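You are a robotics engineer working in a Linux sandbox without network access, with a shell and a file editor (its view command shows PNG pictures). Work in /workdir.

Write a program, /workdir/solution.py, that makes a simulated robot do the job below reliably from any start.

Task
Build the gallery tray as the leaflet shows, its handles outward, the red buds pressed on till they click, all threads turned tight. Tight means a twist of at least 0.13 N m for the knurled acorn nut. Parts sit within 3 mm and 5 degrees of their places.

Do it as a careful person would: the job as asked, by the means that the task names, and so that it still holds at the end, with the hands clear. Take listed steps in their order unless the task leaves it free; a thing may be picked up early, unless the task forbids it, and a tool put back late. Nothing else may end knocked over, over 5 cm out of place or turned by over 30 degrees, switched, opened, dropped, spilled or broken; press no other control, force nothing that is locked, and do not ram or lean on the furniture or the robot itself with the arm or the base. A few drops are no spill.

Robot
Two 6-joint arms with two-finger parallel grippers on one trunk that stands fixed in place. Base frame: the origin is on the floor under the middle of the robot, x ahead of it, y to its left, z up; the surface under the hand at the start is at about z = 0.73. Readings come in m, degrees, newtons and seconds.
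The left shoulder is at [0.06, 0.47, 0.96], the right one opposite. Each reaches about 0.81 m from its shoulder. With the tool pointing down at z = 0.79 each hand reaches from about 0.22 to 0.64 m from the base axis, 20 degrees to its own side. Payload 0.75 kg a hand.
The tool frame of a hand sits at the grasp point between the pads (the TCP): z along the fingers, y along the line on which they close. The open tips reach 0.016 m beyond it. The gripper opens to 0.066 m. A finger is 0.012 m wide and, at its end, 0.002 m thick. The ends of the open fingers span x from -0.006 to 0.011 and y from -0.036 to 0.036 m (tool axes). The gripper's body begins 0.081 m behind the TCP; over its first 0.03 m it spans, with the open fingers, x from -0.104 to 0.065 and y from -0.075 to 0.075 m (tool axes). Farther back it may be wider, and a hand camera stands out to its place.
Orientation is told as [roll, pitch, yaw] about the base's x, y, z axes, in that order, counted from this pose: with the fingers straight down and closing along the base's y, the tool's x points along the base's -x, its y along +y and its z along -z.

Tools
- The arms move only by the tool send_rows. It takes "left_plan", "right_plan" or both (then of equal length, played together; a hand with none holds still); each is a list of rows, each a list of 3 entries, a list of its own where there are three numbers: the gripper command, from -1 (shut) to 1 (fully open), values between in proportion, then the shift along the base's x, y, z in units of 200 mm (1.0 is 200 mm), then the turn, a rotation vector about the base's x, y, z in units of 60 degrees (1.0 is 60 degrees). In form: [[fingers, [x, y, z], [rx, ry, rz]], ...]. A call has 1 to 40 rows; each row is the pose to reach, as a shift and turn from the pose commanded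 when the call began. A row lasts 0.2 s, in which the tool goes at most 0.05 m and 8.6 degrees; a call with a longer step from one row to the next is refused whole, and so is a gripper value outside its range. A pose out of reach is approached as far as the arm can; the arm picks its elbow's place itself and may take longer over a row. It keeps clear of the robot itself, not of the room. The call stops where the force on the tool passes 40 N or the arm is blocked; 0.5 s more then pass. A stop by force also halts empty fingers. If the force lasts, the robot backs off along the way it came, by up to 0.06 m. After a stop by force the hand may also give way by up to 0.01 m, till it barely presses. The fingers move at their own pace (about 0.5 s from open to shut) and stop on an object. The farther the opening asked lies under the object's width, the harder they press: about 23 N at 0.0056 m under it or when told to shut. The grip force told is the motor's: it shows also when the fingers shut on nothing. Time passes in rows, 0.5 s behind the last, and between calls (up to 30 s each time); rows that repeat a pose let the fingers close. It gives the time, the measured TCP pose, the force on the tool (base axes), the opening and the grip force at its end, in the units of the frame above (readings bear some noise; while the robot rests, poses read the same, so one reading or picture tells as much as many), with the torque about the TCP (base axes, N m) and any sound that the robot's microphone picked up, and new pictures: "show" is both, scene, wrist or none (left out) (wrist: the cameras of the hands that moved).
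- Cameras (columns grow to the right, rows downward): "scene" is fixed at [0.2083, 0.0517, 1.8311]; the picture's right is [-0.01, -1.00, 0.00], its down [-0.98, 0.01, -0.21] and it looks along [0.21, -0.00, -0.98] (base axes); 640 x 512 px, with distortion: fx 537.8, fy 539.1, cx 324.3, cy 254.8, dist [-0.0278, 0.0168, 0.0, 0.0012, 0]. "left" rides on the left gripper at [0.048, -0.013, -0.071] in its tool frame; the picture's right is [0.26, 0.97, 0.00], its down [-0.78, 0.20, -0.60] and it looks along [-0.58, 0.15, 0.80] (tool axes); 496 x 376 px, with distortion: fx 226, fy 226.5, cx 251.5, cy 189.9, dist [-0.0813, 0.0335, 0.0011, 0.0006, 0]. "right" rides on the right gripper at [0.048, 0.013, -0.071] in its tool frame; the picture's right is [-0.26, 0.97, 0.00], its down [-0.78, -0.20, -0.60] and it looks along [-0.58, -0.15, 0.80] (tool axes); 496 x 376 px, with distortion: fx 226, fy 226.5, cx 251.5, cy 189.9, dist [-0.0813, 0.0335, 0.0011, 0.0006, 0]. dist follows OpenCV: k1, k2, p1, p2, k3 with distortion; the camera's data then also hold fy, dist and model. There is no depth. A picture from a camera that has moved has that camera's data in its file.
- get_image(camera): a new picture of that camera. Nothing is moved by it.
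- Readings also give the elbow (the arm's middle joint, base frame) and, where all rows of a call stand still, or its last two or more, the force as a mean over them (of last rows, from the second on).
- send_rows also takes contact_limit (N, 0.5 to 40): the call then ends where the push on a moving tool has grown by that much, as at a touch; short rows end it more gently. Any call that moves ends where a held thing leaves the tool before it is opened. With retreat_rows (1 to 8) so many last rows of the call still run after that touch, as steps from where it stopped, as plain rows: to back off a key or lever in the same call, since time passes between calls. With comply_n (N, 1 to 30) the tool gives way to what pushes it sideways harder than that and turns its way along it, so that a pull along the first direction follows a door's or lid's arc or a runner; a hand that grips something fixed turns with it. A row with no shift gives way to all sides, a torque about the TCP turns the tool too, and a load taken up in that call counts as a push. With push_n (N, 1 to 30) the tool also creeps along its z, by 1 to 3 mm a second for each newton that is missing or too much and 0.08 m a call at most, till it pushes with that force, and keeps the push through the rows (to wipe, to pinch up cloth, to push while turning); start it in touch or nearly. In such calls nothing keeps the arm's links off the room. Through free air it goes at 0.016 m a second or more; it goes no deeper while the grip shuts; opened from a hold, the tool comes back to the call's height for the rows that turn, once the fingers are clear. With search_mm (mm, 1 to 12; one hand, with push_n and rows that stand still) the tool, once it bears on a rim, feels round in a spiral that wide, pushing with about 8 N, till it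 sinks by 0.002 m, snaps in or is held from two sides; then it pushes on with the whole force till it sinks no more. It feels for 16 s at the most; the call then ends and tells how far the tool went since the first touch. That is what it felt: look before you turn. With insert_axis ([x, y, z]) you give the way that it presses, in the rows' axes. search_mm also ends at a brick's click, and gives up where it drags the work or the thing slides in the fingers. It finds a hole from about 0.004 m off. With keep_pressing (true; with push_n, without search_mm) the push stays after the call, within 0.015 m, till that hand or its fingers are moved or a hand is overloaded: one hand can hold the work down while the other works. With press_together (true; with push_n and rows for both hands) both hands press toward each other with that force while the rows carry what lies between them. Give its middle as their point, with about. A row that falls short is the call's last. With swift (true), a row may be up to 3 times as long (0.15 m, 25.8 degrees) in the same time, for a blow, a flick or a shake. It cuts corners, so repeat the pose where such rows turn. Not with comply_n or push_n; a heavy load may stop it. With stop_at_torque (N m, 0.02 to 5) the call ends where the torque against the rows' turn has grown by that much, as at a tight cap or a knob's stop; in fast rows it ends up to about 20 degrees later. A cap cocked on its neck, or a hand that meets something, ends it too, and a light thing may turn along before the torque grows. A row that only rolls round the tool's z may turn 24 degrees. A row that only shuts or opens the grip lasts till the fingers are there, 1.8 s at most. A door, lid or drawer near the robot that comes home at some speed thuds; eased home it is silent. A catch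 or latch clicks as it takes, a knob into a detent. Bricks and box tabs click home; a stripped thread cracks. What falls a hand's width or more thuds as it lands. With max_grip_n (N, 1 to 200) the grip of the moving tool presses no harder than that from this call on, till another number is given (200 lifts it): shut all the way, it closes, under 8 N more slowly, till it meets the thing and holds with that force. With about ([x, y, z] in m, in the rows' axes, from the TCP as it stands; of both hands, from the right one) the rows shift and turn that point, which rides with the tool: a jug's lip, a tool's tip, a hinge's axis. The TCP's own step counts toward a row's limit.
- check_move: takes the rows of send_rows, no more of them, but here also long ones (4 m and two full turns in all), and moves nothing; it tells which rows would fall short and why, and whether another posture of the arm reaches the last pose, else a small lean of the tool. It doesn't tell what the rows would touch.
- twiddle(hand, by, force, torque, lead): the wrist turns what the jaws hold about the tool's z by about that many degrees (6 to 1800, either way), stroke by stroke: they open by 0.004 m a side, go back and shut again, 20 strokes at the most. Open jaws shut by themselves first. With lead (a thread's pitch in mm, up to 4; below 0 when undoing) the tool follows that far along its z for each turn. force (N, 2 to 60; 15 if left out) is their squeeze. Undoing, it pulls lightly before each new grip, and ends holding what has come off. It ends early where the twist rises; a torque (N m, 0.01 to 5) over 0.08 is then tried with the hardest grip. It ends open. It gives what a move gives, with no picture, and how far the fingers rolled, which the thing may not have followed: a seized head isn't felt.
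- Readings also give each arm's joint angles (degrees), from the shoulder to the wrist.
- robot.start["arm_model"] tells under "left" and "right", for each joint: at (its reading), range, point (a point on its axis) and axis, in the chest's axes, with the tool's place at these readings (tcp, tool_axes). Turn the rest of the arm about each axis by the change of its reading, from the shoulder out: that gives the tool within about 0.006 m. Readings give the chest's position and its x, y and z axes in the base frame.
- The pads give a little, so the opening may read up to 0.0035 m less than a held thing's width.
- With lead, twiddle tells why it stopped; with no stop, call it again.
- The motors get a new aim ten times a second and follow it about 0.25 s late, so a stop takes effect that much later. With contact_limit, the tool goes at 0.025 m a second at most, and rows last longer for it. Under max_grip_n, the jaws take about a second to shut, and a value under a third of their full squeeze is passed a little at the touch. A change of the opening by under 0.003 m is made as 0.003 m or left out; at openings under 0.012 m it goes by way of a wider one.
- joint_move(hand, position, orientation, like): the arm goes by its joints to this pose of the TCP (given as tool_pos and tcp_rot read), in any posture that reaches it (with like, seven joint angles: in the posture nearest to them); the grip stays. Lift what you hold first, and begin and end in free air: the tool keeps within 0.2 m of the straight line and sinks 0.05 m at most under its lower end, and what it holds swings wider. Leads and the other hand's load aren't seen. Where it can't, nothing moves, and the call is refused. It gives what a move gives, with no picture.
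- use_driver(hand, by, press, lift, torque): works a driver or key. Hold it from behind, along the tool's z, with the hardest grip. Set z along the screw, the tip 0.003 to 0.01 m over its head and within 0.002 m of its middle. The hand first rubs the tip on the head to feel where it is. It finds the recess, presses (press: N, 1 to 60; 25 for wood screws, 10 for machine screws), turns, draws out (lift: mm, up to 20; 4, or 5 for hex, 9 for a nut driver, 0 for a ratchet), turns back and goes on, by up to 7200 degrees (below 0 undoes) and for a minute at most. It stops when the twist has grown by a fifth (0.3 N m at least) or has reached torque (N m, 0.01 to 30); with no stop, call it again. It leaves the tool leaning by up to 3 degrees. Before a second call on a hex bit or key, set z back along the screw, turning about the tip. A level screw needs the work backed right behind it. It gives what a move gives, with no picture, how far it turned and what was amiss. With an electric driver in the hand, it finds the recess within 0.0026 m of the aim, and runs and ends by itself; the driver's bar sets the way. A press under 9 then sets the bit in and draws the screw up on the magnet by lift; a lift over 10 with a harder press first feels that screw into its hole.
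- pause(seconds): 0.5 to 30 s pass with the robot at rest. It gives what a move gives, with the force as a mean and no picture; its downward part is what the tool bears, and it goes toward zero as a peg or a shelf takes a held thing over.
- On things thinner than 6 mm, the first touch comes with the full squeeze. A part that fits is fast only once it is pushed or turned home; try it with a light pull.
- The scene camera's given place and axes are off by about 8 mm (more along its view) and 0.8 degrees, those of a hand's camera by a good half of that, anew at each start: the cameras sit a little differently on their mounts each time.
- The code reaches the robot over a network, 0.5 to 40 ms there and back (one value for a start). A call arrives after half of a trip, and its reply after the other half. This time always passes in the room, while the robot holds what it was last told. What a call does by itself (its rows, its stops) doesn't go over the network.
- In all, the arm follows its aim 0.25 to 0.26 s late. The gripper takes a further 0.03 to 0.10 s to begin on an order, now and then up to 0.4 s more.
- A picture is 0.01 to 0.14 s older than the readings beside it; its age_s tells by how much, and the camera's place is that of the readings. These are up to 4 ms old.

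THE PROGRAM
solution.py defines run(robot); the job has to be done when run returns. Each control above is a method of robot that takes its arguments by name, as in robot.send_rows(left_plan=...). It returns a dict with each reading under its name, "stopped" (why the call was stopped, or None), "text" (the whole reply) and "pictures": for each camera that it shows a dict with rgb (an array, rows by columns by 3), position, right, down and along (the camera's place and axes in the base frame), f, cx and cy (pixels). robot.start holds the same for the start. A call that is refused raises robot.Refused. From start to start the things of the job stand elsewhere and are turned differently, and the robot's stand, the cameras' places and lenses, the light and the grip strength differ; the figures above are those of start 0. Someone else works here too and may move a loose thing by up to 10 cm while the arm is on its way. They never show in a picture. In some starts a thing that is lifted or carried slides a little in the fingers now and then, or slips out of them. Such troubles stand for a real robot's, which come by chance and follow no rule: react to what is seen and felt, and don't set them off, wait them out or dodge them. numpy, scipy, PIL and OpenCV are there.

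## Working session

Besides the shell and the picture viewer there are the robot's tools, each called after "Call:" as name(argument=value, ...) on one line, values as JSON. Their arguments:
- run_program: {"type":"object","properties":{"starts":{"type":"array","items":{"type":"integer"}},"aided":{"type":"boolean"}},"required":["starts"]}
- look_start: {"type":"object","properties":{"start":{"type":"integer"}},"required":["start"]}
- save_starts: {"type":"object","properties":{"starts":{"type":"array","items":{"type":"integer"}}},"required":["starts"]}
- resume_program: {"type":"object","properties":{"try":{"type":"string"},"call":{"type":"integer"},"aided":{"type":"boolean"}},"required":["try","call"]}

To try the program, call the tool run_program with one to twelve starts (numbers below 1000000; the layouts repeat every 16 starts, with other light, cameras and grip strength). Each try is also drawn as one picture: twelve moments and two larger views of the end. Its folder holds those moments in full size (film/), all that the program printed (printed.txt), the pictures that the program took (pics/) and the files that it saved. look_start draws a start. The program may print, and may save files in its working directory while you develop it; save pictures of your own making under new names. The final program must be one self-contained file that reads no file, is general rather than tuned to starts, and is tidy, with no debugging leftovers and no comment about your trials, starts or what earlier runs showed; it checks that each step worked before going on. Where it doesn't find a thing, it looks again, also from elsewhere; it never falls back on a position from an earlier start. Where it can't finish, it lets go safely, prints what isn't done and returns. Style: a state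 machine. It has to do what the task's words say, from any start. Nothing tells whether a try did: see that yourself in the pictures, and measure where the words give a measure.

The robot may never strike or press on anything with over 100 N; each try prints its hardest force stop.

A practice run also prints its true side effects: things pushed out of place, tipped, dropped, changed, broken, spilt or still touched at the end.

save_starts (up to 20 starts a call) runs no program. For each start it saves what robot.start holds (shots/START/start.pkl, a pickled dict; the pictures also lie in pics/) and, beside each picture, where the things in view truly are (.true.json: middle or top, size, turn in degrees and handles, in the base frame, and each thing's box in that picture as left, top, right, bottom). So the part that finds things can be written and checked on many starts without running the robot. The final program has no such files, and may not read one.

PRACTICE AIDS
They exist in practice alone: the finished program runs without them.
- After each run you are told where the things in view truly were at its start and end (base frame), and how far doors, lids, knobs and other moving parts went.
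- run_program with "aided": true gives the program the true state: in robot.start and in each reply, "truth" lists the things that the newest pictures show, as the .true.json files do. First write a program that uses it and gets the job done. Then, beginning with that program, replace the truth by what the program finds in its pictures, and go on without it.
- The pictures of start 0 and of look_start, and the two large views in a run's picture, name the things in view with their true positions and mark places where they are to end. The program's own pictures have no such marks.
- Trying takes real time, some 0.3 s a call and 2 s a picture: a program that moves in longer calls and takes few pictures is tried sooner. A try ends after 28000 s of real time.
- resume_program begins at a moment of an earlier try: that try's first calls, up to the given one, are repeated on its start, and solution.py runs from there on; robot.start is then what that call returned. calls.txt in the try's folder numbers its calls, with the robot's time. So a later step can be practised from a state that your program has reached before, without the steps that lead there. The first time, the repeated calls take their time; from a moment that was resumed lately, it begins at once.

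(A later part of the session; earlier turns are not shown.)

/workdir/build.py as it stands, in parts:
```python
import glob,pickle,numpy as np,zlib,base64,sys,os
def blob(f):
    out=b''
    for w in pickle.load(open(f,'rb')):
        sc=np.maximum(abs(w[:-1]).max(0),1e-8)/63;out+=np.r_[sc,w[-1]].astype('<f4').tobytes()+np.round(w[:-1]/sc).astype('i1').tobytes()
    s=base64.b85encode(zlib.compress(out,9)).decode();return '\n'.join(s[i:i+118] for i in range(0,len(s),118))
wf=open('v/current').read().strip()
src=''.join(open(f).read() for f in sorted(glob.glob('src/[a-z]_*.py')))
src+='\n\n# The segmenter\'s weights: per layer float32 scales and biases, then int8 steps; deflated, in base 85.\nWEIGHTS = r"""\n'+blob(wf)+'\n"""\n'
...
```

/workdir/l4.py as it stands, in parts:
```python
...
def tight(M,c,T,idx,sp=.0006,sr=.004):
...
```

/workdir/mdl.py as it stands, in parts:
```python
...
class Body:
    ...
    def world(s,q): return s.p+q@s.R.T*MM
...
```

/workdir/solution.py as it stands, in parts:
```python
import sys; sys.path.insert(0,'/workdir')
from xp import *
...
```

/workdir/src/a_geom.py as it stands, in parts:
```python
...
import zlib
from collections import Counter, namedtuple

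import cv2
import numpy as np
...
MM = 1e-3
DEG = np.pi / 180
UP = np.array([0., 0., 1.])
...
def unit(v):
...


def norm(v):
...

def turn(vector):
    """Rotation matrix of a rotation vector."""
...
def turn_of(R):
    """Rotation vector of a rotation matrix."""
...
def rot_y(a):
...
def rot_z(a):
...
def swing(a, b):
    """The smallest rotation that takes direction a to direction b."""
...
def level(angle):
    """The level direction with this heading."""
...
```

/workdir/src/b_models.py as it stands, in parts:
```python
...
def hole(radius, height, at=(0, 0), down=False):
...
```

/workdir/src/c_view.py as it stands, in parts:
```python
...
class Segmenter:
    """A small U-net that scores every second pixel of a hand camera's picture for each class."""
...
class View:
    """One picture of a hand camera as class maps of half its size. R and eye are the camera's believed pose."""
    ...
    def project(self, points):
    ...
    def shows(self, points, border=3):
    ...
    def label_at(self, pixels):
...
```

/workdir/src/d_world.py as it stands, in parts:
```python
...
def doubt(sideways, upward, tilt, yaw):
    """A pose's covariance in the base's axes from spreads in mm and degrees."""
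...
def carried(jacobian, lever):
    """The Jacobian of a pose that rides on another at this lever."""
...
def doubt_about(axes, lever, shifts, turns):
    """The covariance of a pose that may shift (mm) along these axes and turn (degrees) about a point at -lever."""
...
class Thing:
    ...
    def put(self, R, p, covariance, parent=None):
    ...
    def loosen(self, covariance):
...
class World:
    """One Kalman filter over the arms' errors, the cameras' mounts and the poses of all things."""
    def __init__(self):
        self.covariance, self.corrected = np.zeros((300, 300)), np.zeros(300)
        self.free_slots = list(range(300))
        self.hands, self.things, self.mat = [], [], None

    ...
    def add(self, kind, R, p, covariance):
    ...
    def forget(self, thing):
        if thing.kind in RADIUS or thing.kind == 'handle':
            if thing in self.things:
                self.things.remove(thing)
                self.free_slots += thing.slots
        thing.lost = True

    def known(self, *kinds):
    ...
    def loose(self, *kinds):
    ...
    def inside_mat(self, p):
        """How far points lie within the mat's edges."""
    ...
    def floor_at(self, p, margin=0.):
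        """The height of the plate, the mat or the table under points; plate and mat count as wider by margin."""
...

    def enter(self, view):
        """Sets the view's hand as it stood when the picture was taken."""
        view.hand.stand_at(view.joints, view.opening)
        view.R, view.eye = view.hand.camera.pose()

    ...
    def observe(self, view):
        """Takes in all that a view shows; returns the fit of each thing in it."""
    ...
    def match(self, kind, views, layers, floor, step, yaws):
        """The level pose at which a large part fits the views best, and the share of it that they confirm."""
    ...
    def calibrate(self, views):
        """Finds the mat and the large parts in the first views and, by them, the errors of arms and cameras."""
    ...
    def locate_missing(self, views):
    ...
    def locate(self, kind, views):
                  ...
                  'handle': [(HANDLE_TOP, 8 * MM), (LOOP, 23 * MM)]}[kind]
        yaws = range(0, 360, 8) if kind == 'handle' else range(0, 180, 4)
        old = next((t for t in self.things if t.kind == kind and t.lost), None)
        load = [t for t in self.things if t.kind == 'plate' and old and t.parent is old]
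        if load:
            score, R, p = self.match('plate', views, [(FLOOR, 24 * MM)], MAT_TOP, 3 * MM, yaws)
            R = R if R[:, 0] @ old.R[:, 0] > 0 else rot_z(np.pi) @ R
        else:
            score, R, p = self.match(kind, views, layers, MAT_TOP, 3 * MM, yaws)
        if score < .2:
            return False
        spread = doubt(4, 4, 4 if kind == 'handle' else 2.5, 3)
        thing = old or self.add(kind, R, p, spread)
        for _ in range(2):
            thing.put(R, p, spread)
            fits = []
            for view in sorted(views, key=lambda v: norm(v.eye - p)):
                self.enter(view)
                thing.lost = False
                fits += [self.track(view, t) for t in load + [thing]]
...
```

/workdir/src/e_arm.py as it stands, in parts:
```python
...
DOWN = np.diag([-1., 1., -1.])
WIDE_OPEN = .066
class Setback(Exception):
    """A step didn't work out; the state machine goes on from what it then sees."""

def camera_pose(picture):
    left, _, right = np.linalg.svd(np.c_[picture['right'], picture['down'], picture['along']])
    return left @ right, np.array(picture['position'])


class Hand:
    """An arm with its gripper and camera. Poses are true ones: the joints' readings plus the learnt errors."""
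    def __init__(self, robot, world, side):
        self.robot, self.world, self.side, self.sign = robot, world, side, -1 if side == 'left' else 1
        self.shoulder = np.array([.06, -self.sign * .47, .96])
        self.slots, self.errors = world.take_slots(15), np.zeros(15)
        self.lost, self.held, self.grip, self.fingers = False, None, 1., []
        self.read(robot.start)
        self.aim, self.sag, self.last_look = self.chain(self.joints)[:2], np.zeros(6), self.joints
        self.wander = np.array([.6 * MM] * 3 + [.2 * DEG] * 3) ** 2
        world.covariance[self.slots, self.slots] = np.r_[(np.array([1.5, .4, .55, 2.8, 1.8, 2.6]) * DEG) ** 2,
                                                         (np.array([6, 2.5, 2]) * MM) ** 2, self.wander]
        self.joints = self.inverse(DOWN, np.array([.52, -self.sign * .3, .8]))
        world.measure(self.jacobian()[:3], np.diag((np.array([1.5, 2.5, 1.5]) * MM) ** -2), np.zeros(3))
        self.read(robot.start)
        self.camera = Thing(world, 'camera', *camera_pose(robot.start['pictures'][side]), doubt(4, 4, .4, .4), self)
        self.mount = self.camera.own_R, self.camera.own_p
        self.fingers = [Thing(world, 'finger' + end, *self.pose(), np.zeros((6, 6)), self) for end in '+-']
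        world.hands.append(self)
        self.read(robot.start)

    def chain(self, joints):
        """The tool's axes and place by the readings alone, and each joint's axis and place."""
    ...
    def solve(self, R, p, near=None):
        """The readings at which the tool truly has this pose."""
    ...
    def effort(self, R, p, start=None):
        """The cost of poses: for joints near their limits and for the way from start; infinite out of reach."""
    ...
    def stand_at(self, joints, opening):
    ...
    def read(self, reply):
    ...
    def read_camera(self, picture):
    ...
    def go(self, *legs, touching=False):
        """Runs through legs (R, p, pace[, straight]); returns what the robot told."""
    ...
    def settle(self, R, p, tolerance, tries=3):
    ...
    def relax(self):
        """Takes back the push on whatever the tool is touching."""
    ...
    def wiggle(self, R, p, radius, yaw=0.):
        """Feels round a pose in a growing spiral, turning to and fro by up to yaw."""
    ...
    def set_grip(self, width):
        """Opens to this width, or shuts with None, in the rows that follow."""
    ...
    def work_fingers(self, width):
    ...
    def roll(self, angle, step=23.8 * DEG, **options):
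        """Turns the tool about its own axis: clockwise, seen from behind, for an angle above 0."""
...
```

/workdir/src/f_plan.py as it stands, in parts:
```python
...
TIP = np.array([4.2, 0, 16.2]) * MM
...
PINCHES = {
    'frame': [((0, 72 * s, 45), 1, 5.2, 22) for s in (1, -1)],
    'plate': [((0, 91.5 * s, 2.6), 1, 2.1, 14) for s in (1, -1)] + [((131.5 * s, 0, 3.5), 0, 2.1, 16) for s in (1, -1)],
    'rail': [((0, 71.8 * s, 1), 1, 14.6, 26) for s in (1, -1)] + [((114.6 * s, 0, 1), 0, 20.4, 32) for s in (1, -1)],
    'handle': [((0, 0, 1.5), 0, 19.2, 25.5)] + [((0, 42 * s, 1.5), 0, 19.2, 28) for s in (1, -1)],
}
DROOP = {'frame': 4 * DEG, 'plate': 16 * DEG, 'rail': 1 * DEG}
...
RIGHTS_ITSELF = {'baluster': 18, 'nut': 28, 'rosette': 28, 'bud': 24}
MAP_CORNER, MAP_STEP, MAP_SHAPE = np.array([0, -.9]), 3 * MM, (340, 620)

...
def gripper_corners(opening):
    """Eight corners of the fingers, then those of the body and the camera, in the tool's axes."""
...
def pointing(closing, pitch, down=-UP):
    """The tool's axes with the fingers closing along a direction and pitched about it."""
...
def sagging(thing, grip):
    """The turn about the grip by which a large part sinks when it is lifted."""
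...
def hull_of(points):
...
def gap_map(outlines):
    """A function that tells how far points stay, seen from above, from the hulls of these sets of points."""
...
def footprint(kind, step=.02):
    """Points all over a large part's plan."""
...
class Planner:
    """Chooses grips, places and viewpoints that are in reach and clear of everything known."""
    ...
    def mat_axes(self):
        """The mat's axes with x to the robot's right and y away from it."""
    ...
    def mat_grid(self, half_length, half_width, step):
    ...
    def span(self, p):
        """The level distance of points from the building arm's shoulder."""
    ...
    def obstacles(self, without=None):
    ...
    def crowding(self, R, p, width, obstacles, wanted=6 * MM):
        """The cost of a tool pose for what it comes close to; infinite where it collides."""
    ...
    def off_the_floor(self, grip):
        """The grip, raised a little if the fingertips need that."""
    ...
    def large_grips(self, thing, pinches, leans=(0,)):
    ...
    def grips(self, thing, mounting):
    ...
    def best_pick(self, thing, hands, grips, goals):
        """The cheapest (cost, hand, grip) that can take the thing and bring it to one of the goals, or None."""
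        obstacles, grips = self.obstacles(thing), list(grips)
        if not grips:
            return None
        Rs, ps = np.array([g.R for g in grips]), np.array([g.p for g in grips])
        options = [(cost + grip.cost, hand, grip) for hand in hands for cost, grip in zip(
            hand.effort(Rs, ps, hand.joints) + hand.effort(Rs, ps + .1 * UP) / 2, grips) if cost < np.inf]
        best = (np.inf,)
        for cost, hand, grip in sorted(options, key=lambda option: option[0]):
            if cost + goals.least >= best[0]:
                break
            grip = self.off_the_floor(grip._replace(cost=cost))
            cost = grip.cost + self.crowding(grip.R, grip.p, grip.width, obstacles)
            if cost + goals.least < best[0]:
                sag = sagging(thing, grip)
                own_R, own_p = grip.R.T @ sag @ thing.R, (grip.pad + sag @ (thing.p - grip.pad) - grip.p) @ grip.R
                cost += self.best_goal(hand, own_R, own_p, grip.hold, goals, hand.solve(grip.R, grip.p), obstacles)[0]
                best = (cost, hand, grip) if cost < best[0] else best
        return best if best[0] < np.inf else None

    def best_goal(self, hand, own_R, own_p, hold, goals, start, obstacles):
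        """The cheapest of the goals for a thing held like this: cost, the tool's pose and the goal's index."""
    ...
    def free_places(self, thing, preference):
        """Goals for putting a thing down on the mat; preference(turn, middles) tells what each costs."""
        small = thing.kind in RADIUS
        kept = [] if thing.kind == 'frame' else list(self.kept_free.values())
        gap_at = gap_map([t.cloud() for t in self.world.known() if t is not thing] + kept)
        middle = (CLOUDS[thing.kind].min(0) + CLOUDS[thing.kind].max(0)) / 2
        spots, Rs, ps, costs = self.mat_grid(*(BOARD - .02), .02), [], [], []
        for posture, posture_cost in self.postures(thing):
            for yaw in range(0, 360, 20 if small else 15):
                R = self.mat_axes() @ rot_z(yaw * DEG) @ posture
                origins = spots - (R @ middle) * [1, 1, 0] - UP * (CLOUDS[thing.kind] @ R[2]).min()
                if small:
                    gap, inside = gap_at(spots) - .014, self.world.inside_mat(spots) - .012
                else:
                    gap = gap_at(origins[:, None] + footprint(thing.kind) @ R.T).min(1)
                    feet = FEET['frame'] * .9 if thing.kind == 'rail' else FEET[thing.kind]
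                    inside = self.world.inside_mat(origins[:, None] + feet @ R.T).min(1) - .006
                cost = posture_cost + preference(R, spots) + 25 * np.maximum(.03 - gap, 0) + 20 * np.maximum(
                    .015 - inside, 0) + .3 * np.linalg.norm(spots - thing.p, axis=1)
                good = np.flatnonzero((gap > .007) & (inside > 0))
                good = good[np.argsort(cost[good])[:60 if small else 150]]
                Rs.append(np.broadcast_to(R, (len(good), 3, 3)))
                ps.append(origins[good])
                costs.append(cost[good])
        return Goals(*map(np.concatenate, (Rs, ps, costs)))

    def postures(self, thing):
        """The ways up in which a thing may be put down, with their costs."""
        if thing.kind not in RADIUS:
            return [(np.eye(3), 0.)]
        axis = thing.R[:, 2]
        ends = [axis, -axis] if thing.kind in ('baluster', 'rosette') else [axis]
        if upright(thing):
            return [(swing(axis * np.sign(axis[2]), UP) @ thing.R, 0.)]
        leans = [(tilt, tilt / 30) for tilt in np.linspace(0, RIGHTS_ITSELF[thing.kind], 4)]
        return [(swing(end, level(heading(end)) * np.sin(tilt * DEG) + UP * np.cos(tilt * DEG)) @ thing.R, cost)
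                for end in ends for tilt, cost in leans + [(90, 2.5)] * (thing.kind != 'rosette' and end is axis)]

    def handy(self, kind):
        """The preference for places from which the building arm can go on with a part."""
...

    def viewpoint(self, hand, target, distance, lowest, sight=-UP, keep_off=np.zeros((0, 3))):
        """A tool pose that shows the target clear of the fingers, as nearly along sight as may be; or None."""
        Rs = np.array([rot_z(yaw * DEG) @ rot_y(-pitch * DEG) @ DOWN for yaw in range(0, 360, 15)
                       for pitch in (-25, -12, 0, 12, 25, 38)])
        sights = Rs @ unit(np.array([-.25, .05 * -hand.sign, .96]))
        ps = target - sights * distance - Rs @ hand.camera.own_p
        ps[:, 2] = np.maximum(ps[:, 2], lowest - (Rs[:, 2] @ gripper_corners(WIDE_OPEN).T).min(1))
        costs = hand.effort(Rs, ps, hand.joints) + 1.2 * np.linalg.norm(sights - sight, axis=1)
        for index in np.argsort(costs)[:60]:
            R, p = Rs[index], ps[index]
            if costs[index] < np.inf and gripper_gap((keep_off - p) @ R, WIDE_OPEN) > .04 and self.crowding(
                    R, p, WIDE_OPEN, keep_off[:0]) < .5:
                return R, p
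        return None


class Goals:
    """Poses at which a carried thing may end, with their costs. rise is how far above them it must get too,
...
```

```bash
cd /workdir && python - <<'E'
s=open('src/f_plan.py').read()
s=s.replace("""            if cost + goals.least >= best[0]:
                break
            grip = self.off_the_floor(grip._replace(cost=cost))
            cost = grip.cost + self.crowding(grip.R, grip.p, grip.width, obstacles)
            if cost + goals.least < best[0]:
                sag = sagging(thing, grip)
                own_R, own_p = grip.R.T @ sag @ thing.R, (grip.pad + sag @ (thing.p - grip.pad) - grip.p) @ grip.R
                cost += self.best_goal(hand, own_R, own_p, grip.hold, goals, hand.solve(grip.R, grip.p), obstacles)[0]
                best = (cost, hand, grip) if cost < best[0] else best
""","""            if cost + least >= best[0]:
                break
            grip = self.off_the_floor(grip._replace(cost=cost))
            cost = grip.cost + self.crowding(grip.R, grip.p, grip.width, obstacles)
            if cost + least < best[0]:
                if goals:
                    sag, start = sagging(thing, grip), hand.solve(grip.R, grip.p)
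                    own_R, own_p = grip.R.T @ sag @ thing.R, (grip.pad + sag @ (thing.p - grip.pad) - grip.p) @ grip.R
                    cost += self.best_goal(hand, own_R, own_p, grip.hold, goals, start, obstacles)[0]
                best = (cost, hand, grip) if cost < best[0] else best
""")
s=s.replace("        best = (np.inf,)\n","        best, least = (np.inf,), goals.least if goals else 0\n")
s=s.replace("""            for yaw in range(0, 360, 20 if small else 15):
                R = self.mat_axes() @ rot_z(yaw * DEG) @ posture
""","""            for yaw in range(0, 360, 15):
                R = rot_z(yaw * DEG) @ posture
""")
s=s.replace("return [(np.eye(3), 0.)]","return [(self.mat_axes(), 0.)]")
s=s.replace("[:60 if small else 150]","[:30 if small else 150]")
a=s.index("    def viewpoint(")
s=s[:a]+'''    def seat_goals(self, frame, seats):
        """Goals for mounting a part on one of these seats; a nut's lets the wrist make a whole stroke."""
        Rs, ps, owners = [], [], []
        for seat in seats:
            p = frame.p + frame.R @ seat.p
            turns = [frame.R @ R for R in seat.turns]
            if seat.kind in RADIUS:
                turns = [frame.R @ rot_z(yaw * DEG) @ DOWN for yaw in range(0, 360, 15)]
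            if seat.kind == 'nut':
                turns = [turns[0] @ rot_z(self.builder.solve(turns[0], p)[5] - STROKE + 8 * DEG)]
            Rs, ps, owners = Rs + turns, ps + [p] * len(turns), owners + [seat] * len(turns)
        goals = Goals(Rs, ps, [seat.failures for seat in owners], seat.top - seat.p[2] + .03, 6 * MM, 1 * MM,
                      seat.kind in RADIUS)
        goals.seats = owners
        return goals

    def plate_effort(self, R, p):
        """The cost of lowering the plate on to a frame with these axes at these places."""
        costs = []
        for out in (R[:, 1], -R[:, 1]):
            for closing in (out, -out):
                tool = turn(np.cross(UP, out) * DROOP['plate']) @ pointing(closing, 0)
                at = p + out * .0915 - tool @ TIP
                costs.append(self.builder.effort(tool, at + .025 * UP) + self.builder.effort(tool, at + .105 * UP))
        return np.min(costs, 0)

    def stud_span(self, R, p):
        return self.span(p[..., None, :] + np.c_[STUDS, np.zeros(6)] * MM @ R.T).max(-1)

    def footing(self, R, p):
        return self.world.inside_mat(p[..., None, :] + FEET['frame'] @ R.T).min(-1)

    def takes_plate(self, frame):
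        """Whether the frame stands on the mat, along it, where the plate can be lowered on to it."""
        R, p = frame.pose()
        others = [t.cloud() for t in self.world.loose('rail')]
        return (self.footing(R, p) > 0 and abs(R[:, 0] @ self.mat_axes()[:, 0]) > .92 and self.plate_effort(R, p) < .55
                and gap_map(others)(p + footprint('plate') @ R.T).min() > 4 * MM)

    def blockers(self, way):
        hull = hull_of(way)
        return [t for t in self.world.loose('handle', *RADIUS) if max(
            cv2.pointPolygonTest(hull, (float(y), float(x)), True) for (y, x), in hull_of(t.cloud())) > -6 * MM / MAP_STEP]

    def way(self, *poses):
        """The outline that the plate, with the fingers at its ends, sweeps between these poses."""
        outline = np.array([(x * a, y * b, 0) for x, y in ((137, 97), (158, 15)) for a in (1, -1) for b in (1, -1)])
        return np.concatenate([p + outline * MM @ R.T for R, p in poses])

    def staging_place(self, frame):
        """Where the frame is to take the plate."""
        if self.takes_plate(frame):
            return frame.pose()
        R, spots = self.mat_axes(), self.mat_grid(*(BOARD - .02), .02)
        gap = gap_map([t.cloud() for t in self.world.loose('plate', 'rail')])(spots[:, None] + footprint('plate') @ R.T)
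        costs = 2 * self.plate_effort(R, spots) + 3 * self.stud_span(R, spots) + 40 * np.maximum(.012 - gap.min(1), 0)
        costs[(self.footing(R, spots) < 8 * MM) | (gap.min(1) <= 0)] = np.inf
        best = min(np.argsort(costs)[:40], key=lambda k: costs[k] + .35 * len(self.blockers(self.way((R, spots[k])))))
        return R, spots[best]

    def workable(self, frame):
        return self.stud_span(*frame.pose()) < .576 and self.footing(*frame.pose()) > 0

    def building_place(self, start):
        """Where the tray is to be built: on the mat, with every stud in easy reach, and little in the way there."""
        R, spots = self.mat_axes(), self.mat_grid(*(BOARD - .02), .01)
        spans = self.stud_span(R, spots)
        costs = (15 * np.maximum(spans - .535, 0) + 100 * np.maximum(spans - .562, 0)
                 + 6 * abs((spots - start[1]) @ R[:, 1]) + 60 * np.maximum(.022 - self.footing(R, spots), 0))
        best = min(np.argsort(costs)[:50],
                   key=lambda k: costs[k] + .3 * len(self.blockers(self.way(start, (R, spots[k])))))
        return R, spots[best]

'''+s[a:]
s=s.replace("MAP_CORNER, MAP_STEP","STROKE = 158 * DEG\nMAP_CORNER, MAP_STEP",1)
s+='''

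class Seat:
    """The place of one part on the frame (its axes, mm), with the part's own holes and the studs' height there."""

    def __init__(self, kind, at, height, turns=(0,), holes=((0, 0),)):
        self.kind, self.p, self.turns = kind, np.array([*at, height]) * MM, [rot_z(a * DEG) for a in turns]
        self.holes = np.c_[holes, np.zeros(len(holes))] * MM
        self.top = (75.6 if at in MIDDLE_STUDS else 78) * MM
        self.part, self.fast, self.failures = None, kind not in ('nut', 'bud'), 0

    @property
    def done(self):
        return bool(self.part) and self.fast


def tray_seats():
    return ([Seat('plate', (0, 0), 22, (0, 180), STUDS)] + [Seat('baluster', at, 24.2) for at in STUDS]
            + [Seat('rail', (0, 0), 54, (0, 180), STUDS)]
            + [Seat('handle', (x, 0), 62, (yaw,), ((0, 45), (0, -45))) for x, yaw in ((112, 0), (-112, 180))]
            + [Seat('nut', at, 70) for at in CORNER_STUDS] + [Seat('rosette', at, 62) for at in MIDDLE_STUDS]
            + [Seat('bud', at, 70) for at in MIDDLE_STUDS])
'''
open('src/f_plan.py','w').write(s)

s=open('src/d_world.py').read()
s=s.replace("""            score, R, p = self.match(kind, views, layers, MAT_TOP, 3 * MM, yaws)
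""","""            floors = [MAT_TOP] + [MAT_TOP + .025, MAT_TOP + .05, MAT_TOP + .075] * bool(old)
            score, R, p = max((self.match(kind, views, layers, floor, 3 * MM, yaws) for floor in floors),
                              key=lambda found: found[0])
""")
s=s.replace("spread = doubt(4, 4, 4 if kind == 'handle' else 2.5, 3)","spread = doubt(6, 8, 5, 3) if old else doubt(4, 4, 4 if kind == 'handle' else 2.5, 3)")
open('src/d_world.py','w').write(s)
E
cat > src/g_work.py <<'E'


# ---------------------------------------------------------------- handling

class Worker:
    """What the hands do: look, fetch, put down, drag and mount. The left hand builds; the right one helps."""

    def __init__(self, robot):
        self.robot, self.world, self.segmenter = robot, World(), Segmenter()
        self.left, self.right = (Hand(robot, self.world, side) for side in ('left', 'right'))
        self.planner = Planner(self.world, self.left)
        self.views, self.parked, self.patches, self.unseen = [], set(), None, None

    @property
    def frame(self):
        frames = self.world.known('frame')
        if not frames:
            raise Setback('the frame is not where it was')
        return frames[0]

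    def take_view(self, hand):
        picture = self.robot.get_image(camera=hand.side)['pictures'][hand.side]
        hand.read_camera(picture)
        return View(hand, picture, self.segmenter(picture['rgb']))

    def take_in(self, view):
        fits = self.world.observe(view)
        near = np.linalg.norm(self.patches - view.eye, axis=1) < .31
        self.unseen &= ~(near & view.shows(self.patches, 15) & (view.label_at(view.project(self.patches)) != FINGER))
        self.views = self.views[-7:] + [view]
        return fits

    def look(self, hand, *watchers):
        """Takes in a picture of each hand; what the first one holds may have slid since the last."""
        if hand.held:
            self.check_hold(hand)
            self.loosen_hold(hand, .3, (.5, .4, .15) if hand.held.kind in DROOP else (.4, 1, .4))
        return [self.take_in(self.take_view(each)) for each in (hand, *watchers)][0]

    def loosen_hold(self, hand, shift, turns):
        hand.held.loosen(doubt_about(hand.R, hand.held.p - hand.p - hand.R @ TIP, (shift, shift / 3, shift), turns))

    def check_hold(self, hand):
        if hand.opening < max(hand.hold - 5.5 * MM, .4 * hand.hold):
            raise Setback(f'the {hand.held.kind} slipped out of the fingers')

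    def survey(self):
        """Looks over the table with both hands, and learns the arms' errors from what they see."""
        views = []
        for hand in (self.right, self.left):
            self.use(hand)
            hand.set_grip(WIDE_OPEN)
            for x, y, z, yaw, pitch in ((.45, .1, .96, -25, 18), (.32, .06, .92, -20, 0), (.43, .22, .93, 5, 0),
                                        (.5, .24, .93, -80, 0), (.33, .36, .93, -5, 0), (.47, .36, .95, 65, 8)):
                R = rot_z(-hand.sign * yaw * DEG) @ rot_y(-pitch * DEG) @ DOWN
                hand.go((R, np.array([x, -hand.sign * y + .04, z]), .04, False))
                views.append(self.take_view(hand))
        with self.world.looking_back():
            if not self.world.calibrate(views):
                raise Setback('the mat is nowhere to be seen')
            self.patches = self.planner.mat_grid(*(BOARD + [.08, .06]), .025)
            self.unseen = np.ones(len(self.patches), bool)
            for view in views:
                self.take_in(view)

    def search(self, found, near, sight=-UP):
        """Looks at one unseen patch of the table after another, from near on, till found() holds."""
        while self.unseen.any() and not found():
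            open_ = self.patches[self.unseen]
            first = open_[np.linalg.norm(open_ - near, axis=1).argmin()]
            target = open_[np.linalg.norm(open_ - first, axis=1) < .09].mean(0)
            self.unseen &= np.linalg.norm(self.patches - first, axis=1) > .03
            for hand in sorted(self.world.hands, key=lambda h: norm(h.shoulder - target) + .1 * (h in self.parked)):
                pose = self.planner.viewpoint(hand, target, .23, self.skyline(), sight)
                if pose:
                    self.use(hand)
                    hand.set_grip(WIDE_OPEN)
                    self.travel(hand, *pose)
                    self.look(hand)
                    with self.world.looking_back():
                        self.world.locate_missing(self.views)
                    break
        return found()

    def find(self, kind):
        """The loose parts of a kind; if none is known, the table is searched, twice over and from two sides."""
        for sight in (-UP, unit(np.array([-.4, .3, -1]))):
            if not self.world.loose(kind):
                self.unseen[:], self.views = True, []
                self.search(lambda: bool(self.world.loose(kind)), self.world.last_seen.get(kind, self.world.mat.p), sight)
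        if not self.world.loose(kind):
            raise Stuck(f'no loose {kind} is to be found')
        return self.world.loose(kind)

    def skyline(self):
        """The height above which things can be carried."""
        tops = [t.cloud()[:, 2].max() for t in self.world.things if t.parent not in self.world.hands]
        return max(tops + [MAT_TOP + (.035 if self.world.known('frame') else .08)]) + .018

    def cruising_height(self, hand, R):
        own = gripper_corners(WIDE_OPEN)
        if hand.held:
            own = np.r_[own, CLOUDS[hand.held.kind] @ hand.held.own_R.T + hand.held.own_p]
        return self.skyline() - (own @ R[2]).min() + .01 * bool(hand.held and hand.held.kind in DROOP)

    def close_to(self, hand, R, p, distance, angle):
        return norm((p - hand.p)[:2]) < distance and norm(turn_of(R @ hand.R.T)) < angle * DEG

    def travel(self, hand, R, p):
        """Goes up, over everything and down to a pose."""
        pace, legs = .022 if hand.held and hand.held.kind in DROOP else .04, []
        if not self.close_to(hand, R, p, .022, 22):
            high = max(self.cruising_height(hand, hand.R), self.cruising_height(hand, R))
            if hand.p[2] < high - 3 * MM:
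                legs.append((hand.R, np.r_[hand.p[:2], high], .75 * pace))
            legs.append((R, np.r_[p[:2], max(high, p[2])], pace, False))
        if not legs or legs[-1][1][2] > p[2]:
            legs.append((R, p, .65 * pace))
        hand.go(*legs)

    def park(self, hand):
        if hand not in self.parked:
            self.travel(hand, DOWN, np.array([.31, .04 - hand.sign * .42, .95]))
            self.parked.add(hand)

    def use(self, hand):
        self.park(self.left if hand is self.right else self.right)
        self.parked.discard(hand)

    def post_watcher(self, target, sweep):
        """Sets the right hand where it sees the target slantwise and stays clear of the points of sweep."""
        for distance in (.26, .3, .35, .4, .46):
            pose = self.planner.viewpoint(self.right, target, distance, self.skyline(), unit(np.array([.35, .7, -.55])),
                                          sweep)
            if pose:
                self.right.set_grip(WIDE_OPEN)
                self.travel(self.right, *pose)
                self.parked.discard(self.right)
                return [self.right]
        return []

    def grasp(self, thing, hands, grips, goals):
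        """Goes to a thing, looks at it from close by and shuts the fingers on it; returns thing, hand and grip."""
        looked = None
        for _ in range(6):
            plan = self.planner.best_pick(thing, hands, grips(thing), goals(thing))
            if not plan:
                thing.failures += 1
                raise Setback(f'there is no way to take the {thing.kind}')
            _, hand, grip = plan
            cloud = thing.cloud()
            top = cloud[np.linalg.norm((cloud - grip.pad)[:, :2], axis=1) < .045, 2].max()
            above = grip.p + UP * max(.025, top + .012 - (grip.p + grip.R @ TIP)[2])
            hand.set_grip(grip.width)
            if hand is looked and self.close_to(hand, grip.R, above, 7 * MM, 17):
                break
            self.use(hand)
            self.travel(hand, grip.R, above)
            self.look(hand)
            looked = hand
            if thing.lost:
                near = [t for t in self.world.loose(thing.kind) if norm(t.p - thing.p) < .04]
                if not near:
                    raise Setback(f'the {thing.kind} is not where it was')
                thing = near[0]
        else:
            thing.failures += 1
            raise Setback(f'the {thing.kind} cannot be made out')
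        hand.settle(grip.R, np.r_[above[:2], min(above[2], hand.p[2])], 1.5 * MM, 1)
        hand.go((grip.R, grip.p + 4 * MM * UP, .012))
        hand.settle(grip.R, grip.p + 4 * MM * UP, .7 * MM, 2)
        hand.go((grip.R, grip.p - 1.5 * MM * UP * (thing.kind == 'plate'), .004), touching=True)
        hand.work_fingers(None)
        hand.hold = grip.hold
        if not max(grip.hold - 4.5 * MM, .45 * grip.hold) < hand.opening < grip.hold + 3.5 * MM:
            thing.failures += 1
            thing.loosen(doubt(3, 1, 5, 10) if thing.kind in RADIUS else doubt(3, 1, .5, 2))
            hand.work_fingers(grip.width)
            raise Setback(f'the fingers did not close on the {thing.kind}')
        return thing, hand, grip

    def pick(self, thing, hands, mounting, goals):
        """Takes a thing and lifts it; returns the hand that holds it."""
        thing, hand, grip = self.grasp(thing, hands, lambda t: self.planner.grips(t, mounting), goals)
        R, p = hand.pose()
        sag = sagging(thing, grip)
        squared = sag @ swing(grip.closing, R[:, 1])
        pad = grip.pad - R[:, 1] * ((grip.pad - p) @ R[:, 1])
        origin = pad + squared @ (thing.p - grip.pad)
        turns = (1, 3, 3) if thing.kind in RADIUS else (5 if thing.kind == 'plate' else 2.5, 2, 1)
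        thing.put(squared @ thing.R, origin, doubt_about(R, origin - pad, (.9, .25, .9), turns), hand)
        hand.held, hand.unladen = thing, hand.sag.copy()
        if thing.kind in DROOP:
            hand.go((sag.T @ R, pad + sag.T @ (p - pad) + .05 * UP, .008))
            self.look(hand)
        return hand

    def let_go(self, hand, spare, rise):
        """Opens the fingers by spare, leaves the thing where it is and rises; returns the thing."""
        thing, hand.held = hand.held, None
        if thing:
            thing.put(*thing.pose(), doubt(1.5, 1.5, 4, 4) if thing.kind in RADIUS else doubt(2, 2.5, 1.5, 1))
        hand.work_fingers(min(hand.opening + spare, WIDE_OPEN))
        if thing and thing.kind in DROOP:
            hand.sag = hand.unladen
        hand.go((hand.R, hand.p + rise * UP, .015))
        return thing

    def put_down(self, hand, preference):
        thing = hand.held
        for attempt in range(4):
            goals = self.planner.free_places(thing, preference)
            _, R, p, index = self.planner.best_goal(hand, thing.own_R, thing.own_p, hand.opening, goals, hand.joints,
                                                    self.planner.obstacles(thing))
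            if R is None:
                raise Setback(f'there is no place for the {thing.kind}')
            if attempt and self.close_to(hand, R, p, .022, 22):
                break
            self.travel(hand, R, p + UP * (.04 if thing.kind in DROOP else .022))
            self.look(hand)
        hand.settle(R, np.r_[p[:2], hand.p[2]], 3 * MM, 1)
        hand.go((R, p + 4 * MM * UP, .01))
        hand.go((R, p - UP * (6 if thing.kind == 'frame' else 2) * MM, .003), touching=True)
        self.check_hold(hand)
        middle = thing.middle
        self.let_go(hand, goals.spare, .06 if thing.kind == 'frame' else .035)
        R = goals.Rs[index]
        if thing.kind in RADIUS and abs(R[2, 2]) > .8:
            thing.put(np.eye(3), np.r_[middle[:2], MAT_TOP], doubt(2.5, .5, 2, 2))
        else:
            thing.put(R, np.r_[thing.p[:2], goals.ps[index][2]], doubt(3, 1, 3, 3))
            self.look(hand)

    def transfer(self, things, preference):
        """Moves the one of these things that is moved most easily to a better place, standing up if it can be."""
        def goals(thing):
            return self.planner.free_places(thing, preference)

        plans = [(self.planner.best_pick(t, self.world.hands, self.planner.grips(t, False), goals(t)), t) for t in things]
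        thing = min(plans, key=lambda entry: (entry[0][0] if entry[0] else 50) + entry[1].failures)[1]
        self.put_down(self.pick(thing, self.world.hands, False, goals), preference)

    def drag(self, plate, R, p):
        """Draws the frame, by the rim of the plate on it, to this pose."""
        frame, shift = self.frame, (p - self.frame.p) * [1, 1, 0]
        pinch = max(PINCHES['plate'], key=lambda entry: unit(plate.R @ (np.array(entry[0]) * [1, 1, 0])) @ shift)
        _, hand, _ = self.grasp(plate, [self.left], lambda t: self.planner.large_grips(t, [pinch], (0, 15)),
                                lambda t: None)
        turned = swing(frame.R[:, 0], R[:, 0] * np.sign(R[:, 0] @ frame.R[:, 0]))
        tool, start = turned @ hand.R, hand.p + 1.5 * MM * UP
        way = (p + turned @ (start - frame.p) - start) * [1, 1, 0]
        out = unit(turned @ plate.R @ (np.array(pinch[0]) * [1, 1, 0]))
        for part in (.4, .7, 1) if norm(way) > .08 else (1,):
            before = hand.p
            hand.go((tool, start + way - (1 - part) * out * (way @ out), .012), touching=True)
            origin = frame.p + (hand.p - before) * [1, 1, 0]
            frame.put(frame.R, origin, doubt_about(np.eye(3), origin - hand.p, (2, 2, .5), (.3, .3, 4)))
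            self.look(hand)
            if hand.opening < 1 * MM or frame.lost:
                break
        hand.relax()
        self.let_go(hand, 10 * MM, .06)
        frame.loosen(doubt(2, .3, .2, 1.5))
        self.inspect(frame.p, 2)

    def inspect(self, target, count):
        """Looks down on a place on the tray from several sides."""
        self.use(self.left)
        self.left.set_grip(WIDE_OPEN)
        for angle in (-100, 20, 140)[:count]:
            pose = self.planner.viewpoint(self.left, target + .03 * UP, .22, self.skyline(),
                                          unit(.4 * level(angle * DEG) - UP))
            if pose:
                self.travel(self.left, *pose)
                self.look(self.left)

    def mount(self, seats, watchers=()):
        """Brings the part in the left hand over the studs of one of these seats and down on to it."""
        hand, thing, goals = self.left, self.left.held, self.planner.seat_goals(self.frame, seats)
        _, R, _, index = self.planner.best_goal(hand, thing.own_R, thing.own_p, hand.opening, goals, hand.joints,
                                                self.planner.obstacles(thing))
        if R is None:
            raise Setback(f'the {thing.kind} cannot be brought to its seat')
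        fitting = Fitting(self, goals.seats[index], self.frame.R.T @ goals.Rs[index], watchers)
        if not fitting.engage():
            fitting.seat.failures += 1
            raise Setback(f'the {thing.kind} does not go on')
        hand.caught = True
        return fitting

    def attach(self, thing, seat):
        """From now on the thing rides on the frame."""
        frame = self.frame
        R = max((frame.R @ R for R in seat.turns), key=lambda R: R[:, 0] @ thing.R[:, 0])
        spread = doubt(.4, .3, 1, 1) if thing.kind in RADIUS else doubt(.4, .3, .1, .4 if thing.kind == 'handle' else .15)
        thing.put(R, frame.p + frame.R @ seat.p, spread, frame)
        seat.part = thing

    def seated(self, thing, seat):
        """Whether a large part is seen to lie on its seat."""
        holes = (seat.holes @ thing.R.T + thing.p - self.frame.p) @ self.frame.R
        return any((abs(holes - seat.holes @ R.T - seat.p) < np.array([2.5, 2.5, 3]) * MM).all() for R in seat.turns)

    def free_hands(self):
        """After a setback: puts down what is held, or lets go of it where it is, and rises."""
        for hand in self.world.hands:
            if hand in self.parked:
                continue
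            thing = hand.held
            try:
                if thing and not hand.caught:
                    self.check_hold(hand)
                    hand.go((hand.R, np.r_[hand.p[:2], max(hand.p[2], self.cruising_height(hand, hand.R))], .012))
                    self.put_down(hand, self.planner.handy(thing.kind))
            except Setback:
                self.lower(hand)
            hand.caught = False
            self.let_go(hand, 7 * MM, np.clip(.9 - hand.p[2], .005, .07))

    def lower(self, hand):
        """Brings what the hand still holds down to whatever lies under it; what has fallen is forgotten."""
        thing = hand.held
        if not thing:
            return
        try:
            self.check_hold(hand)
        except Setback:
            self.world.forget(thing)
            hand.held, hand.sag = None, hand.unladen
            return
        cloud, others = thing.cloud(), self.planner.obstacles(thing)
        under = others[gap_map([cloud])(others) < 4 * MM, 2]
        drop = cloud[:, 2].min() - max(under.max(initial=0), self.world.floor_at(cloud).max())
        hand.go((hand.R, hand.p - max(drop, 0) * UP, .01), touching=True)


class Fitting:
    """The left hand with a part over its seat. turn is the part's turn there, or the tool's with a round part."""

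    def __init__(self, worker, seat, turn_, watchers):
        self.worker, self.hand, self.thing, self.seat, self.turn = worker, worker.left, worker.left.held, seat, turn_
        self.watchers, self.round = watchers, seat.kind in RADIUS

    def aim(self, gap):
        """The tool's pose with the part's underside this far (mm) above the studs' tops."""
        R, p = self.worker.frame.pose()
        tool = R @ self.turn if self.round else R @ self.turn @ self.thing.own_R.T
        return tool, p + R @ [*self.seat.p[:2], self.seat.top + gap * MM] - tool @ self.thing.own_p

    def offsets(self):
        """For each hole how far (mm) it lies beside and above the top of its stud."""
        R, p = self.worker.frame.pose()
        holes = (self.seat.holes @ self.thing.R.T + self.thing.p - p) @ R
        studs = self.seat.holes @ self.turn.T + self.seat.p
        tops = np.where(abs(studs[:, 0]) < .01, .0756, .078)
        return np.linalg.norm((holes - studs)[:, :2], axis=1) / MM, (holes[:, 2] - tops) / MM

    def look(self):
        self.worker.look(self.hand, *self.watchers)

    def centre(self, gap, tolerance, tries):
        self.hand.go((*self.aim(gap), .008))
        for _ in range(tries):
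            if self.offsets()[0].max() > tolerance:
                self.hand.go((*self.aim(gap), .008))

    def engage(self):
        """Gets the part's holes over the studs' ends; returns whether it did."""
        for attempt in range(4):
            self.worker.travel(self.hand, *self.aim(28))
            self.look()
            for gap in (12,) if self.round else (20, 12, 7):
                self.hand.go((*self.aim(gap), .01))
                self.look()
            if self.round and abs(self.thing.own_R[2, 2]) < np.cos(12 * DEG):
                raise Setback(f'the {self.thing.kind} has turned in the fingers')
            if (self.feel_in if self.seat.kind in ('nut', 'bud') else self.slip_on)(attempt):
                return True
            self.hand.go((self.hand.R, self.hand.p + .012 * UP, .008), touching=True)
            self.worker.loosen_hold(self.hand, .8, (2, 2, .5))
            self.worker.frame.loosen(doubt(.5, 0, 0, .2))
        return False

    def slip_on(self, attempt):
        """Lowers a part that the studs pass through."""
        depth = -7 if self.round else -9
        self.centre(3.5, .45 if self.round else .7, 3)
        self.hand.go((*self.aim(depth), .003), touching=True)
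        for wiggled in (False, True):
            if wiggled:
                self.hand.wiggle(*self.aim(depth), (1.8 + .4 * attempt) * MM, 0 if self.round else .1 * MM * 18 / .112)
            if not self.round:
                self.worker.loosen_hold(self.hand, .5, (2, 1, .3))
                self.look()
            if self.offsets()[1].max() < (-3.8 if self.round else -2.5):
                return True
        return False

    def height(self):
        return self.hand.chain(self.hand.joints)[1][2] / MM

    def feel_in(self, attempt):
        """Lowers a cap: it is on when it sinks deeper than where it bore on the stud's end beside its hole."""
        R, p = self.aim(3)
        beside = R[:, 1] * 3 * MM * (-1) ** attempt
        self.hand.go((R, p + beside, .008))
        self.hand.go((R, p + beside - 7 * MM * UP, .003), touching=True)
        bearing, level_ = self.height(), self.offsets()[1][0]
        self.centre(level_ + 2.5, .4, 3)
        self.hand.go((*self.aim(level_ - 5), .003), touching=True)
        if self.height() > bearing - 1.2:
            self.hand.wiggle(*self.aim(level_ - 5), (1.4 + .3 * attempt) * MM)
        self.top = level_
        return self.height() < bearing - 1.2

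    def push_home(self):
        """Slides the part down the studs to its seat."""
        depth = (self.seat.p[2] - self.seat.top) / MM
        self.hand.go((*self.aim(depth + 2), .008), (*self.aim(depth - 2), .003), touching=True)
        if self.offsets()[1].min() > depth + 3:
            self.hand.wiggle(*self.aim(depth - 3), 1.2 * MM)
E
cat > src/h_job.py <<'E'


# ---------------------------------------------------------------- the job

class Job:
    """The state machine. Each state does one piece of work, checks it and names the next state."""

    STEPS = ('baluster', 'rail', 'handle', 'nut', 'rosette', 'bud')
    PATIENCE = {'survey': 3, 'make_room': 22, 'plate': 6, 'draw': 14, 'baluster': 34, 'rail': 10, 'handle': 14,
                'nut': 34, 'rosette': 16, 'bud': 20, 'check': 4}

    def __init__(self, robot):
        self.worker, self.seats, self.state, self.visits = Worker(robot), tray_seats(), 'survey', Counter()
        self.world, self.planner, self.hand = self.worker.world, self.worker.planner, self.worker.left

    def run(self):
        try:
            while self.state != 'done':
                self.step()
        except Stuck as reason:
            print(f'Giving up: {reason}.')
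        self.finish()

    def step(self):
        self.visits[self.state] += 1
        if self.visits[self.state] > self.PATIENCE[self.state]:
            raise Stuck(f'the step "{self.state}" does not work out')
        try:
            if self.state != 'survey' and not self.world.known('frame'):
                self.worker.find('frame')
                self.state = 'draw' if self.seats[0].done else self.state
            self.state = self.assemble(self.state) if self.state in self.STEPS else getattr(self, self.state)()
        except Setback as setback:
            print(f'Setback in step "{self.state}": {setback}.')
            self.recover()

    def recover(self):
        for _ in range(3):
            try:
                return self.worker.free_hands()
            except Setback as setback:
                print(f'Setback while freeing the hands: {setback}.')

    def finish(self):
        if self.state != 'done':
            self.recover()
        for hand in self.world.hands:
            try:
                self.worker.park(hand)
            except Setback as setback:
                print(f'The {hand.side} hand could not be parked: {setback}.')
        missing = Counter(seat.kind for seat in self.seats if not seat.done)
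        print('Not done: ' + ', '.join(f'{count} x {kind}' for kind, count in missing.items()) if missing else
              'The tray is built.')

    def open_seats(self, kind):
        return [seat for seat in self.seats if seat.kind == kind and not seat.done]

    def survey(self):
        self.worker.survey()
        self.worker.search(lambda: all(len(self.world.known(kind)) >= count for kind, count in COUNT.items()),
                           self.world.mat.p)
        for rail in self.world.known('rail'):
            self.planner.kept_free['battens'] = rail.cloud()
        return 'make_room'

    def cleared(self, *poses):
        """Whether the way between these poses of the frame is free; if not, one thing is taken out of it."""
        self.planner.kept_free['way'] = way = self.planner.way(*poses)
        blockers = [thing for thing in self.planner.blockers(way) if thing.failures < 3]
        if blockers:
            kind = blockers[0].kind
            self.worker.transfer([thing for thing in blockers if thing.kind == kind], self.planner.handy(kind))
        return not blockers

    def make_room(self):
        """Sets the frame where it can take the plate, and clears the way on from there."""
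        frame = self.worker.frame
        R, p = self.planner.staging_place(frame)
        if not self.cleared((R, p), self.planner.building_place((R, p))):
            return 'make_room'
        if self.planner.takes_plate(frame):
            return 'plate'
        self.worker.transfer([frame], lambda axes, middles: 25 * np.linalg.norm(middles - p, axis=1)
                             + 4 * abs(axes[:, 0] @ R[:, 1]))
        self.worker.inspect(frame.p, 1)
        return 'make_room'

    def plate(self):
        if not self.planner.takes_plate(self.worker.frame):
            return 'make_room'
        self.mount_large('plate')
        return 'draw' if self.seats[0].done else 'plate'

    def draw(self):
        """Draws frame and plate to where the left hand reaches every stud from straight above."""
        frame = self.worker.frame
        if self.planner.workable(frame):
            self.planner.kept_free['way'] = self.planner.way(frame.pose())
            return self.STEPS[0]
        place = self.planner.building_place(frame.pose())
        if self.cleared(frame.pose(), place):
            self.worker.drag(self.seats[0].part, *place)
        return 'draw'

    def assemble(self, kind):
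        if not self.open_seats(kind):
            return (*self.STEPS, 'check')[self.STEPS.index(kind) + 1]
        if not self.planner.workable(self.worker.frame):
            return 'draw'
        unfinished = [seat for seat in self.open_seats(kind) if seat.part]
        if unfinished:
            (self.tighten if kind == 'nut' else self.press_on_top)(unfinished[0])
        else:
            (self.mount_small if kind in RADIUS else self.mount_large)(kind)
        return kind

    def ready_part(self, kind):
        """A part that the left hand can take and mount, and its goals; if there is none, one is moved nearer."""
        def goals(_):
            return self.planner.seat_goals(self.worker.frame, self.open_seats(kind))

        parts = self.worker.find(kind)
        plans = [(self.planner.best_pick(t, [self.hand], self.planner.grips(t, True), goals(t)), t) for t in parts]
        cost, part = min(((plan[0] + t.failures if plan else np.inf, t) for plan, t in plans), key=lambda e: e[0])
        if cost < 2.2 + .3 * self.visits[kind] / COUNT[kind] or kind == 'plate' and cost < np.inf:
            return part, goals
        self.worker.transfer(parts, self.planner.handy(kind))
        return None, None

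    def note_seated(self, kind):
        for thing in self.world.loose(kind):
            for seat in self.open_seats(kind):
                if self.worker.seated(thing, seat):
                    self.worker.attach(thing, seat)
                    return True
        return False

    def mount_large(self, kind):
        worker = self.worker
        worker.find(kind)
        if self.note_seated(kind):
            return
        part, goals = self.ready_part(kind)
        if not part:
            return
        worker.pick(part, [self.hand], True, goals)
        watchers = []
        if kind != 'handle':
            R, p = worker.frame.pose()
            sweep = np.concatenate([p + footprint('plate') @ R.T + z * UP for z in (.08, .12, .16, .2)])
            watchers = worker.post_watcher(p + .06 * UP, np.r_[sweep, sweep[-len(sweep) // 2:] - [.13, 0, -.05]])
        worker.mount(self.open_seats(kind), watchers).push_home()
        self.hand.caught = False
        worker.let_go(self.hand, 6 * MM, .06)
        worker.look(self.hand, *watchers)
        if not self.note_seated(kind):
            worker.inspect(part.p - .03 * UP, 2)
            if not self.note_seated(kind):
                raise Setback(f'the {kind} is not down on its seat')

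    def mount_small(self, kind):
        part, goals = self.ready_part(kind)
        if not part:
            return
        hand, worker = self.hand, self.worker
        worker.pick(part, [hand], True, goals)
        fitting = worker.mount(self.open_seats(kind))
        seat, part = fitting.seat, hand.held
        if kind == 'nut':
            seat.part = part
            hand.roll(hand.joints[5] + STROKE)
        elif kind == 'bud':
            seat.part = part
            seat.fast = any('snap' in hand.go((*fitting.aim(fitting.top - push), .003), touching=True)
                            for push in (17, 24))
        else:
            fitting.push_home()
        hand.relax()
        hand.held, hand.caught = None, False
        worker.attach(part, seat)
        if kind == 'nut':
            hand.work_fingers(NUT_OPENING)
            return self.tighten(seat)
        self.leave(seat)

    def leave(self, seat):
        """Lets go of a small part on its seat and checks from above that it is there."""
        self.worker.let_go(self.hand, 7 * MM, max(seat.top - seat.p[2], HEIGHT[seat.kind]) + .015)
        fit = self.worker.look(self.hand).get(seat.part)
        if fit and fit.size > 12 and fit.present < .15:
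            self.world.forget(seat.part)
            seat.part, seat.fast = None, seat.kind not in ('nut', 'bud')
            raise Setback(f'the {seat.kind} is not on its stud')

    def tighten(self, seat):
        """Turns a nut that is on its thread, stroke by stroke, till the twist shows it tight."""
        hand, frame = self.hand, self.worker.frame
        p = frame.p + frame.R @ seat.p + UP * NUT_TOOL_HEIGHT
        R = frame.R @ DOWN
        R = R @ rot_z(hand.solve(R, p)[5] - STROKE)
        hand.set_grip(NUT_OPENING)
        if norm(hand.p - p) > .012:
            self.worker.use(hand)
            self.worker.travel(hand, R, p + .03 * UP)
        free = 1.
        for stroke in range(13):
            hand.roll(hand.joints[5] - STROKE)
            if norm(hand.p - p) > 1 * MM:
                hand.go((R, p, .006), touching=True)
            hand.work_fingers(None)
            if hand.opening < 14 * MM:
                break
            stopped = hand.roll(hand.joints[5] + STROKE, stop_at_torque=.09)['stopped']
            free = min(free, .13 if stopped else max(hand.twist, .06))
            if stopped or hand.twist > free + .08:
                for _ in range(5):
                    hand.roll(8 * DEG, 3 * DEG)
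                    seat.fast = hand.twist > free + TIGHT
                    if seat.fast or hand.joints[5] < -STROKE - 10 * DEG:
                        break
                hand.relax()
            if seat.fast:
                break
            hand.work_fingers(NUT_OPENING)
        self.leave(seat)

    def press_on_top(self, seat):
        """Presses a bud that stands on its stud with the shut fingers till it clicks."""
        hand, frame = self.hand, self.worker.frame
        goals = self.planner.seat_goals(frame, [seat])
        own_p = TIP + UP * (HEIGHT['bud'] + 3 * MM)
        _, R, p, _ = self.planner.best_goal(hand, DOWN, own_p, 0, goals, hand.joints, np.zeros((0, 3)))
        if R is None:
            raise Setback('the bud is out of reach')
        self.worker.use(hand)
        hand.set_grip(None)
        self.worker.travel(hand, R, p + 5 * MM * UP)
        hand.settle(R, p + 4 * MM * UP, .5 * MM)
        seat.fast = any('snap' in hand.go((R, p - push * MM * UP, .003), touching=True) for push in (16, 24, 31))
        hand.go((R, p + 6 * MM * UP, .008))
        hand.set_grip(.03)
        self.leave(seat)

    def check(self):
        self.worker.inspect(self.worker.frame.p + .03 * UP, 2)
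        return 'done'


def run(robot):
    Job(robot).run()
E
python - <<'E'
s=open('/workdir/src/e_arm.py').read()
s=s.replace('''def camera_pose(''','''class Stuck(Exception):
    """The job can't be finished."""


def camera_pose(''')
s=s.replace("self.lost, self.held, self.grip, self.fingers = False, None, 1., []","self.lost, self.grip, self.fingers = False, 1., []\n        self.held, self.hold, self.caught, self.unladen = None, 0., False, np.zeros(6)")
open('/workdir/src/e_arm.py','w').write(s)
s=open('/workdir/src/d_world.py').read()
s=s.replace("self.hands, self.things, self.mat = [], [], None","self.hands, self.things, self.mat, self.last_seen = [], [], None, {}")
s=s.replace("        thing.lost = True\n","        thing.lost, self.last_seen[thing.kind] = True, thing.p\n        if thing.parent in self.hands:\n            thing.put(*thing.pose(), doubt(0, 0, 0, 0))\n",1)
s=s.replace('''    def enter(self, view):''','''    @contextmanager
    def looking_back(self):
        """Afterwards the hands stand again as they do now, whichever earlier views were entered."""
        now = [(hand, hand.joints, hand.opening) for hand in self.hands]
        try:
            yield
        finally:
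            for hand, joints, opening in now:
                hand.stand_at(joints, opening)

    def enter(self, view):''')
open('/workdir/src/d_world.py','w').write(s)
s=open('/workdir/src/a_geom.py').read()
s=s.replace("namedtuple\n","namedtuple\nfrom contextlib import contextmanager\n")
open('/workdir/src/a_geom.py','w').write(s)
s=open('/workdir/src/h_job.py').read()
s=s.replace("class Job:","NUT_OPENING = 24.5 * MM\nNUT_TOOL_HEIGHT = 18.7 * MM\nTIGHT = .17\n\n\nclass Job:")
open('/workdir/src/h_job.py','w').write(s)
E
python build.py && python -c "import core"; cat solution.py; head -5 runs/022_start16/calls.txt; ls runs/022_start16
```

```text
414670 v/w1.pkl
import sys; sys.path.insert(0,'/workdir')
from xp import *
def run(robot):
    b,a,r=setup(robot);h='left';R=T(-45)
    a.fingers(.033);a.line(a.R,a.p+[0,0,.05]);a.line(R,[.39,.30,.84]);n=truth(b,'bud',[.39,.3],h)
    c=np.array(n['centre']) if n else np.array([.39,.30,.75])
    p=np.r_[c[:2],.7585];a.line(R,p+[0,0,.025]);a.settle(R,p+[0,0,.025]);b.pic(h);a.line(R,p,.008);st(a,'down');a.fingers();st(a,'shut');n=truth(b,'bud',c,h)
    a.line(R,p+[0,0,.11]);S=np.array([.466,.046,.8155]);p=S+[0,0,.018+.004];a.line(R,p+[0,0,.02]);a.settle(R,p,.0005,3)
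    f=truth(b,'frame',S,h);S[:2]=np.array(f['centre'][:2])+[-.072,0]
    for k in range(3):
        n=truth(b,'bud',S,h)
        if not n: break
        e=S-np.array(n['centre'])+[0,0,.013];print(e*1e3)
        if abs(e[:2]).max()<.0006: break
        a.line(R,a.p+e)
    p=a.p
    for dz in (5,8,11,14,18,22,26):
        a.line(R,p-[0,0,dz*MM],.003);st(a,'dz %d'%dz);said(b);truth(b,'bud',S,h)
        if 'click' in b.last['text']: break
    b.save()
1 2.0 s send_rows
2 3.1 s send_rows
3 4.0 s send_rows
4 5.0 s send_rows
5 5.9 s send_rows
calls.txt
film
film.png
log.pkl
pics
printed.txt
solution.py
```

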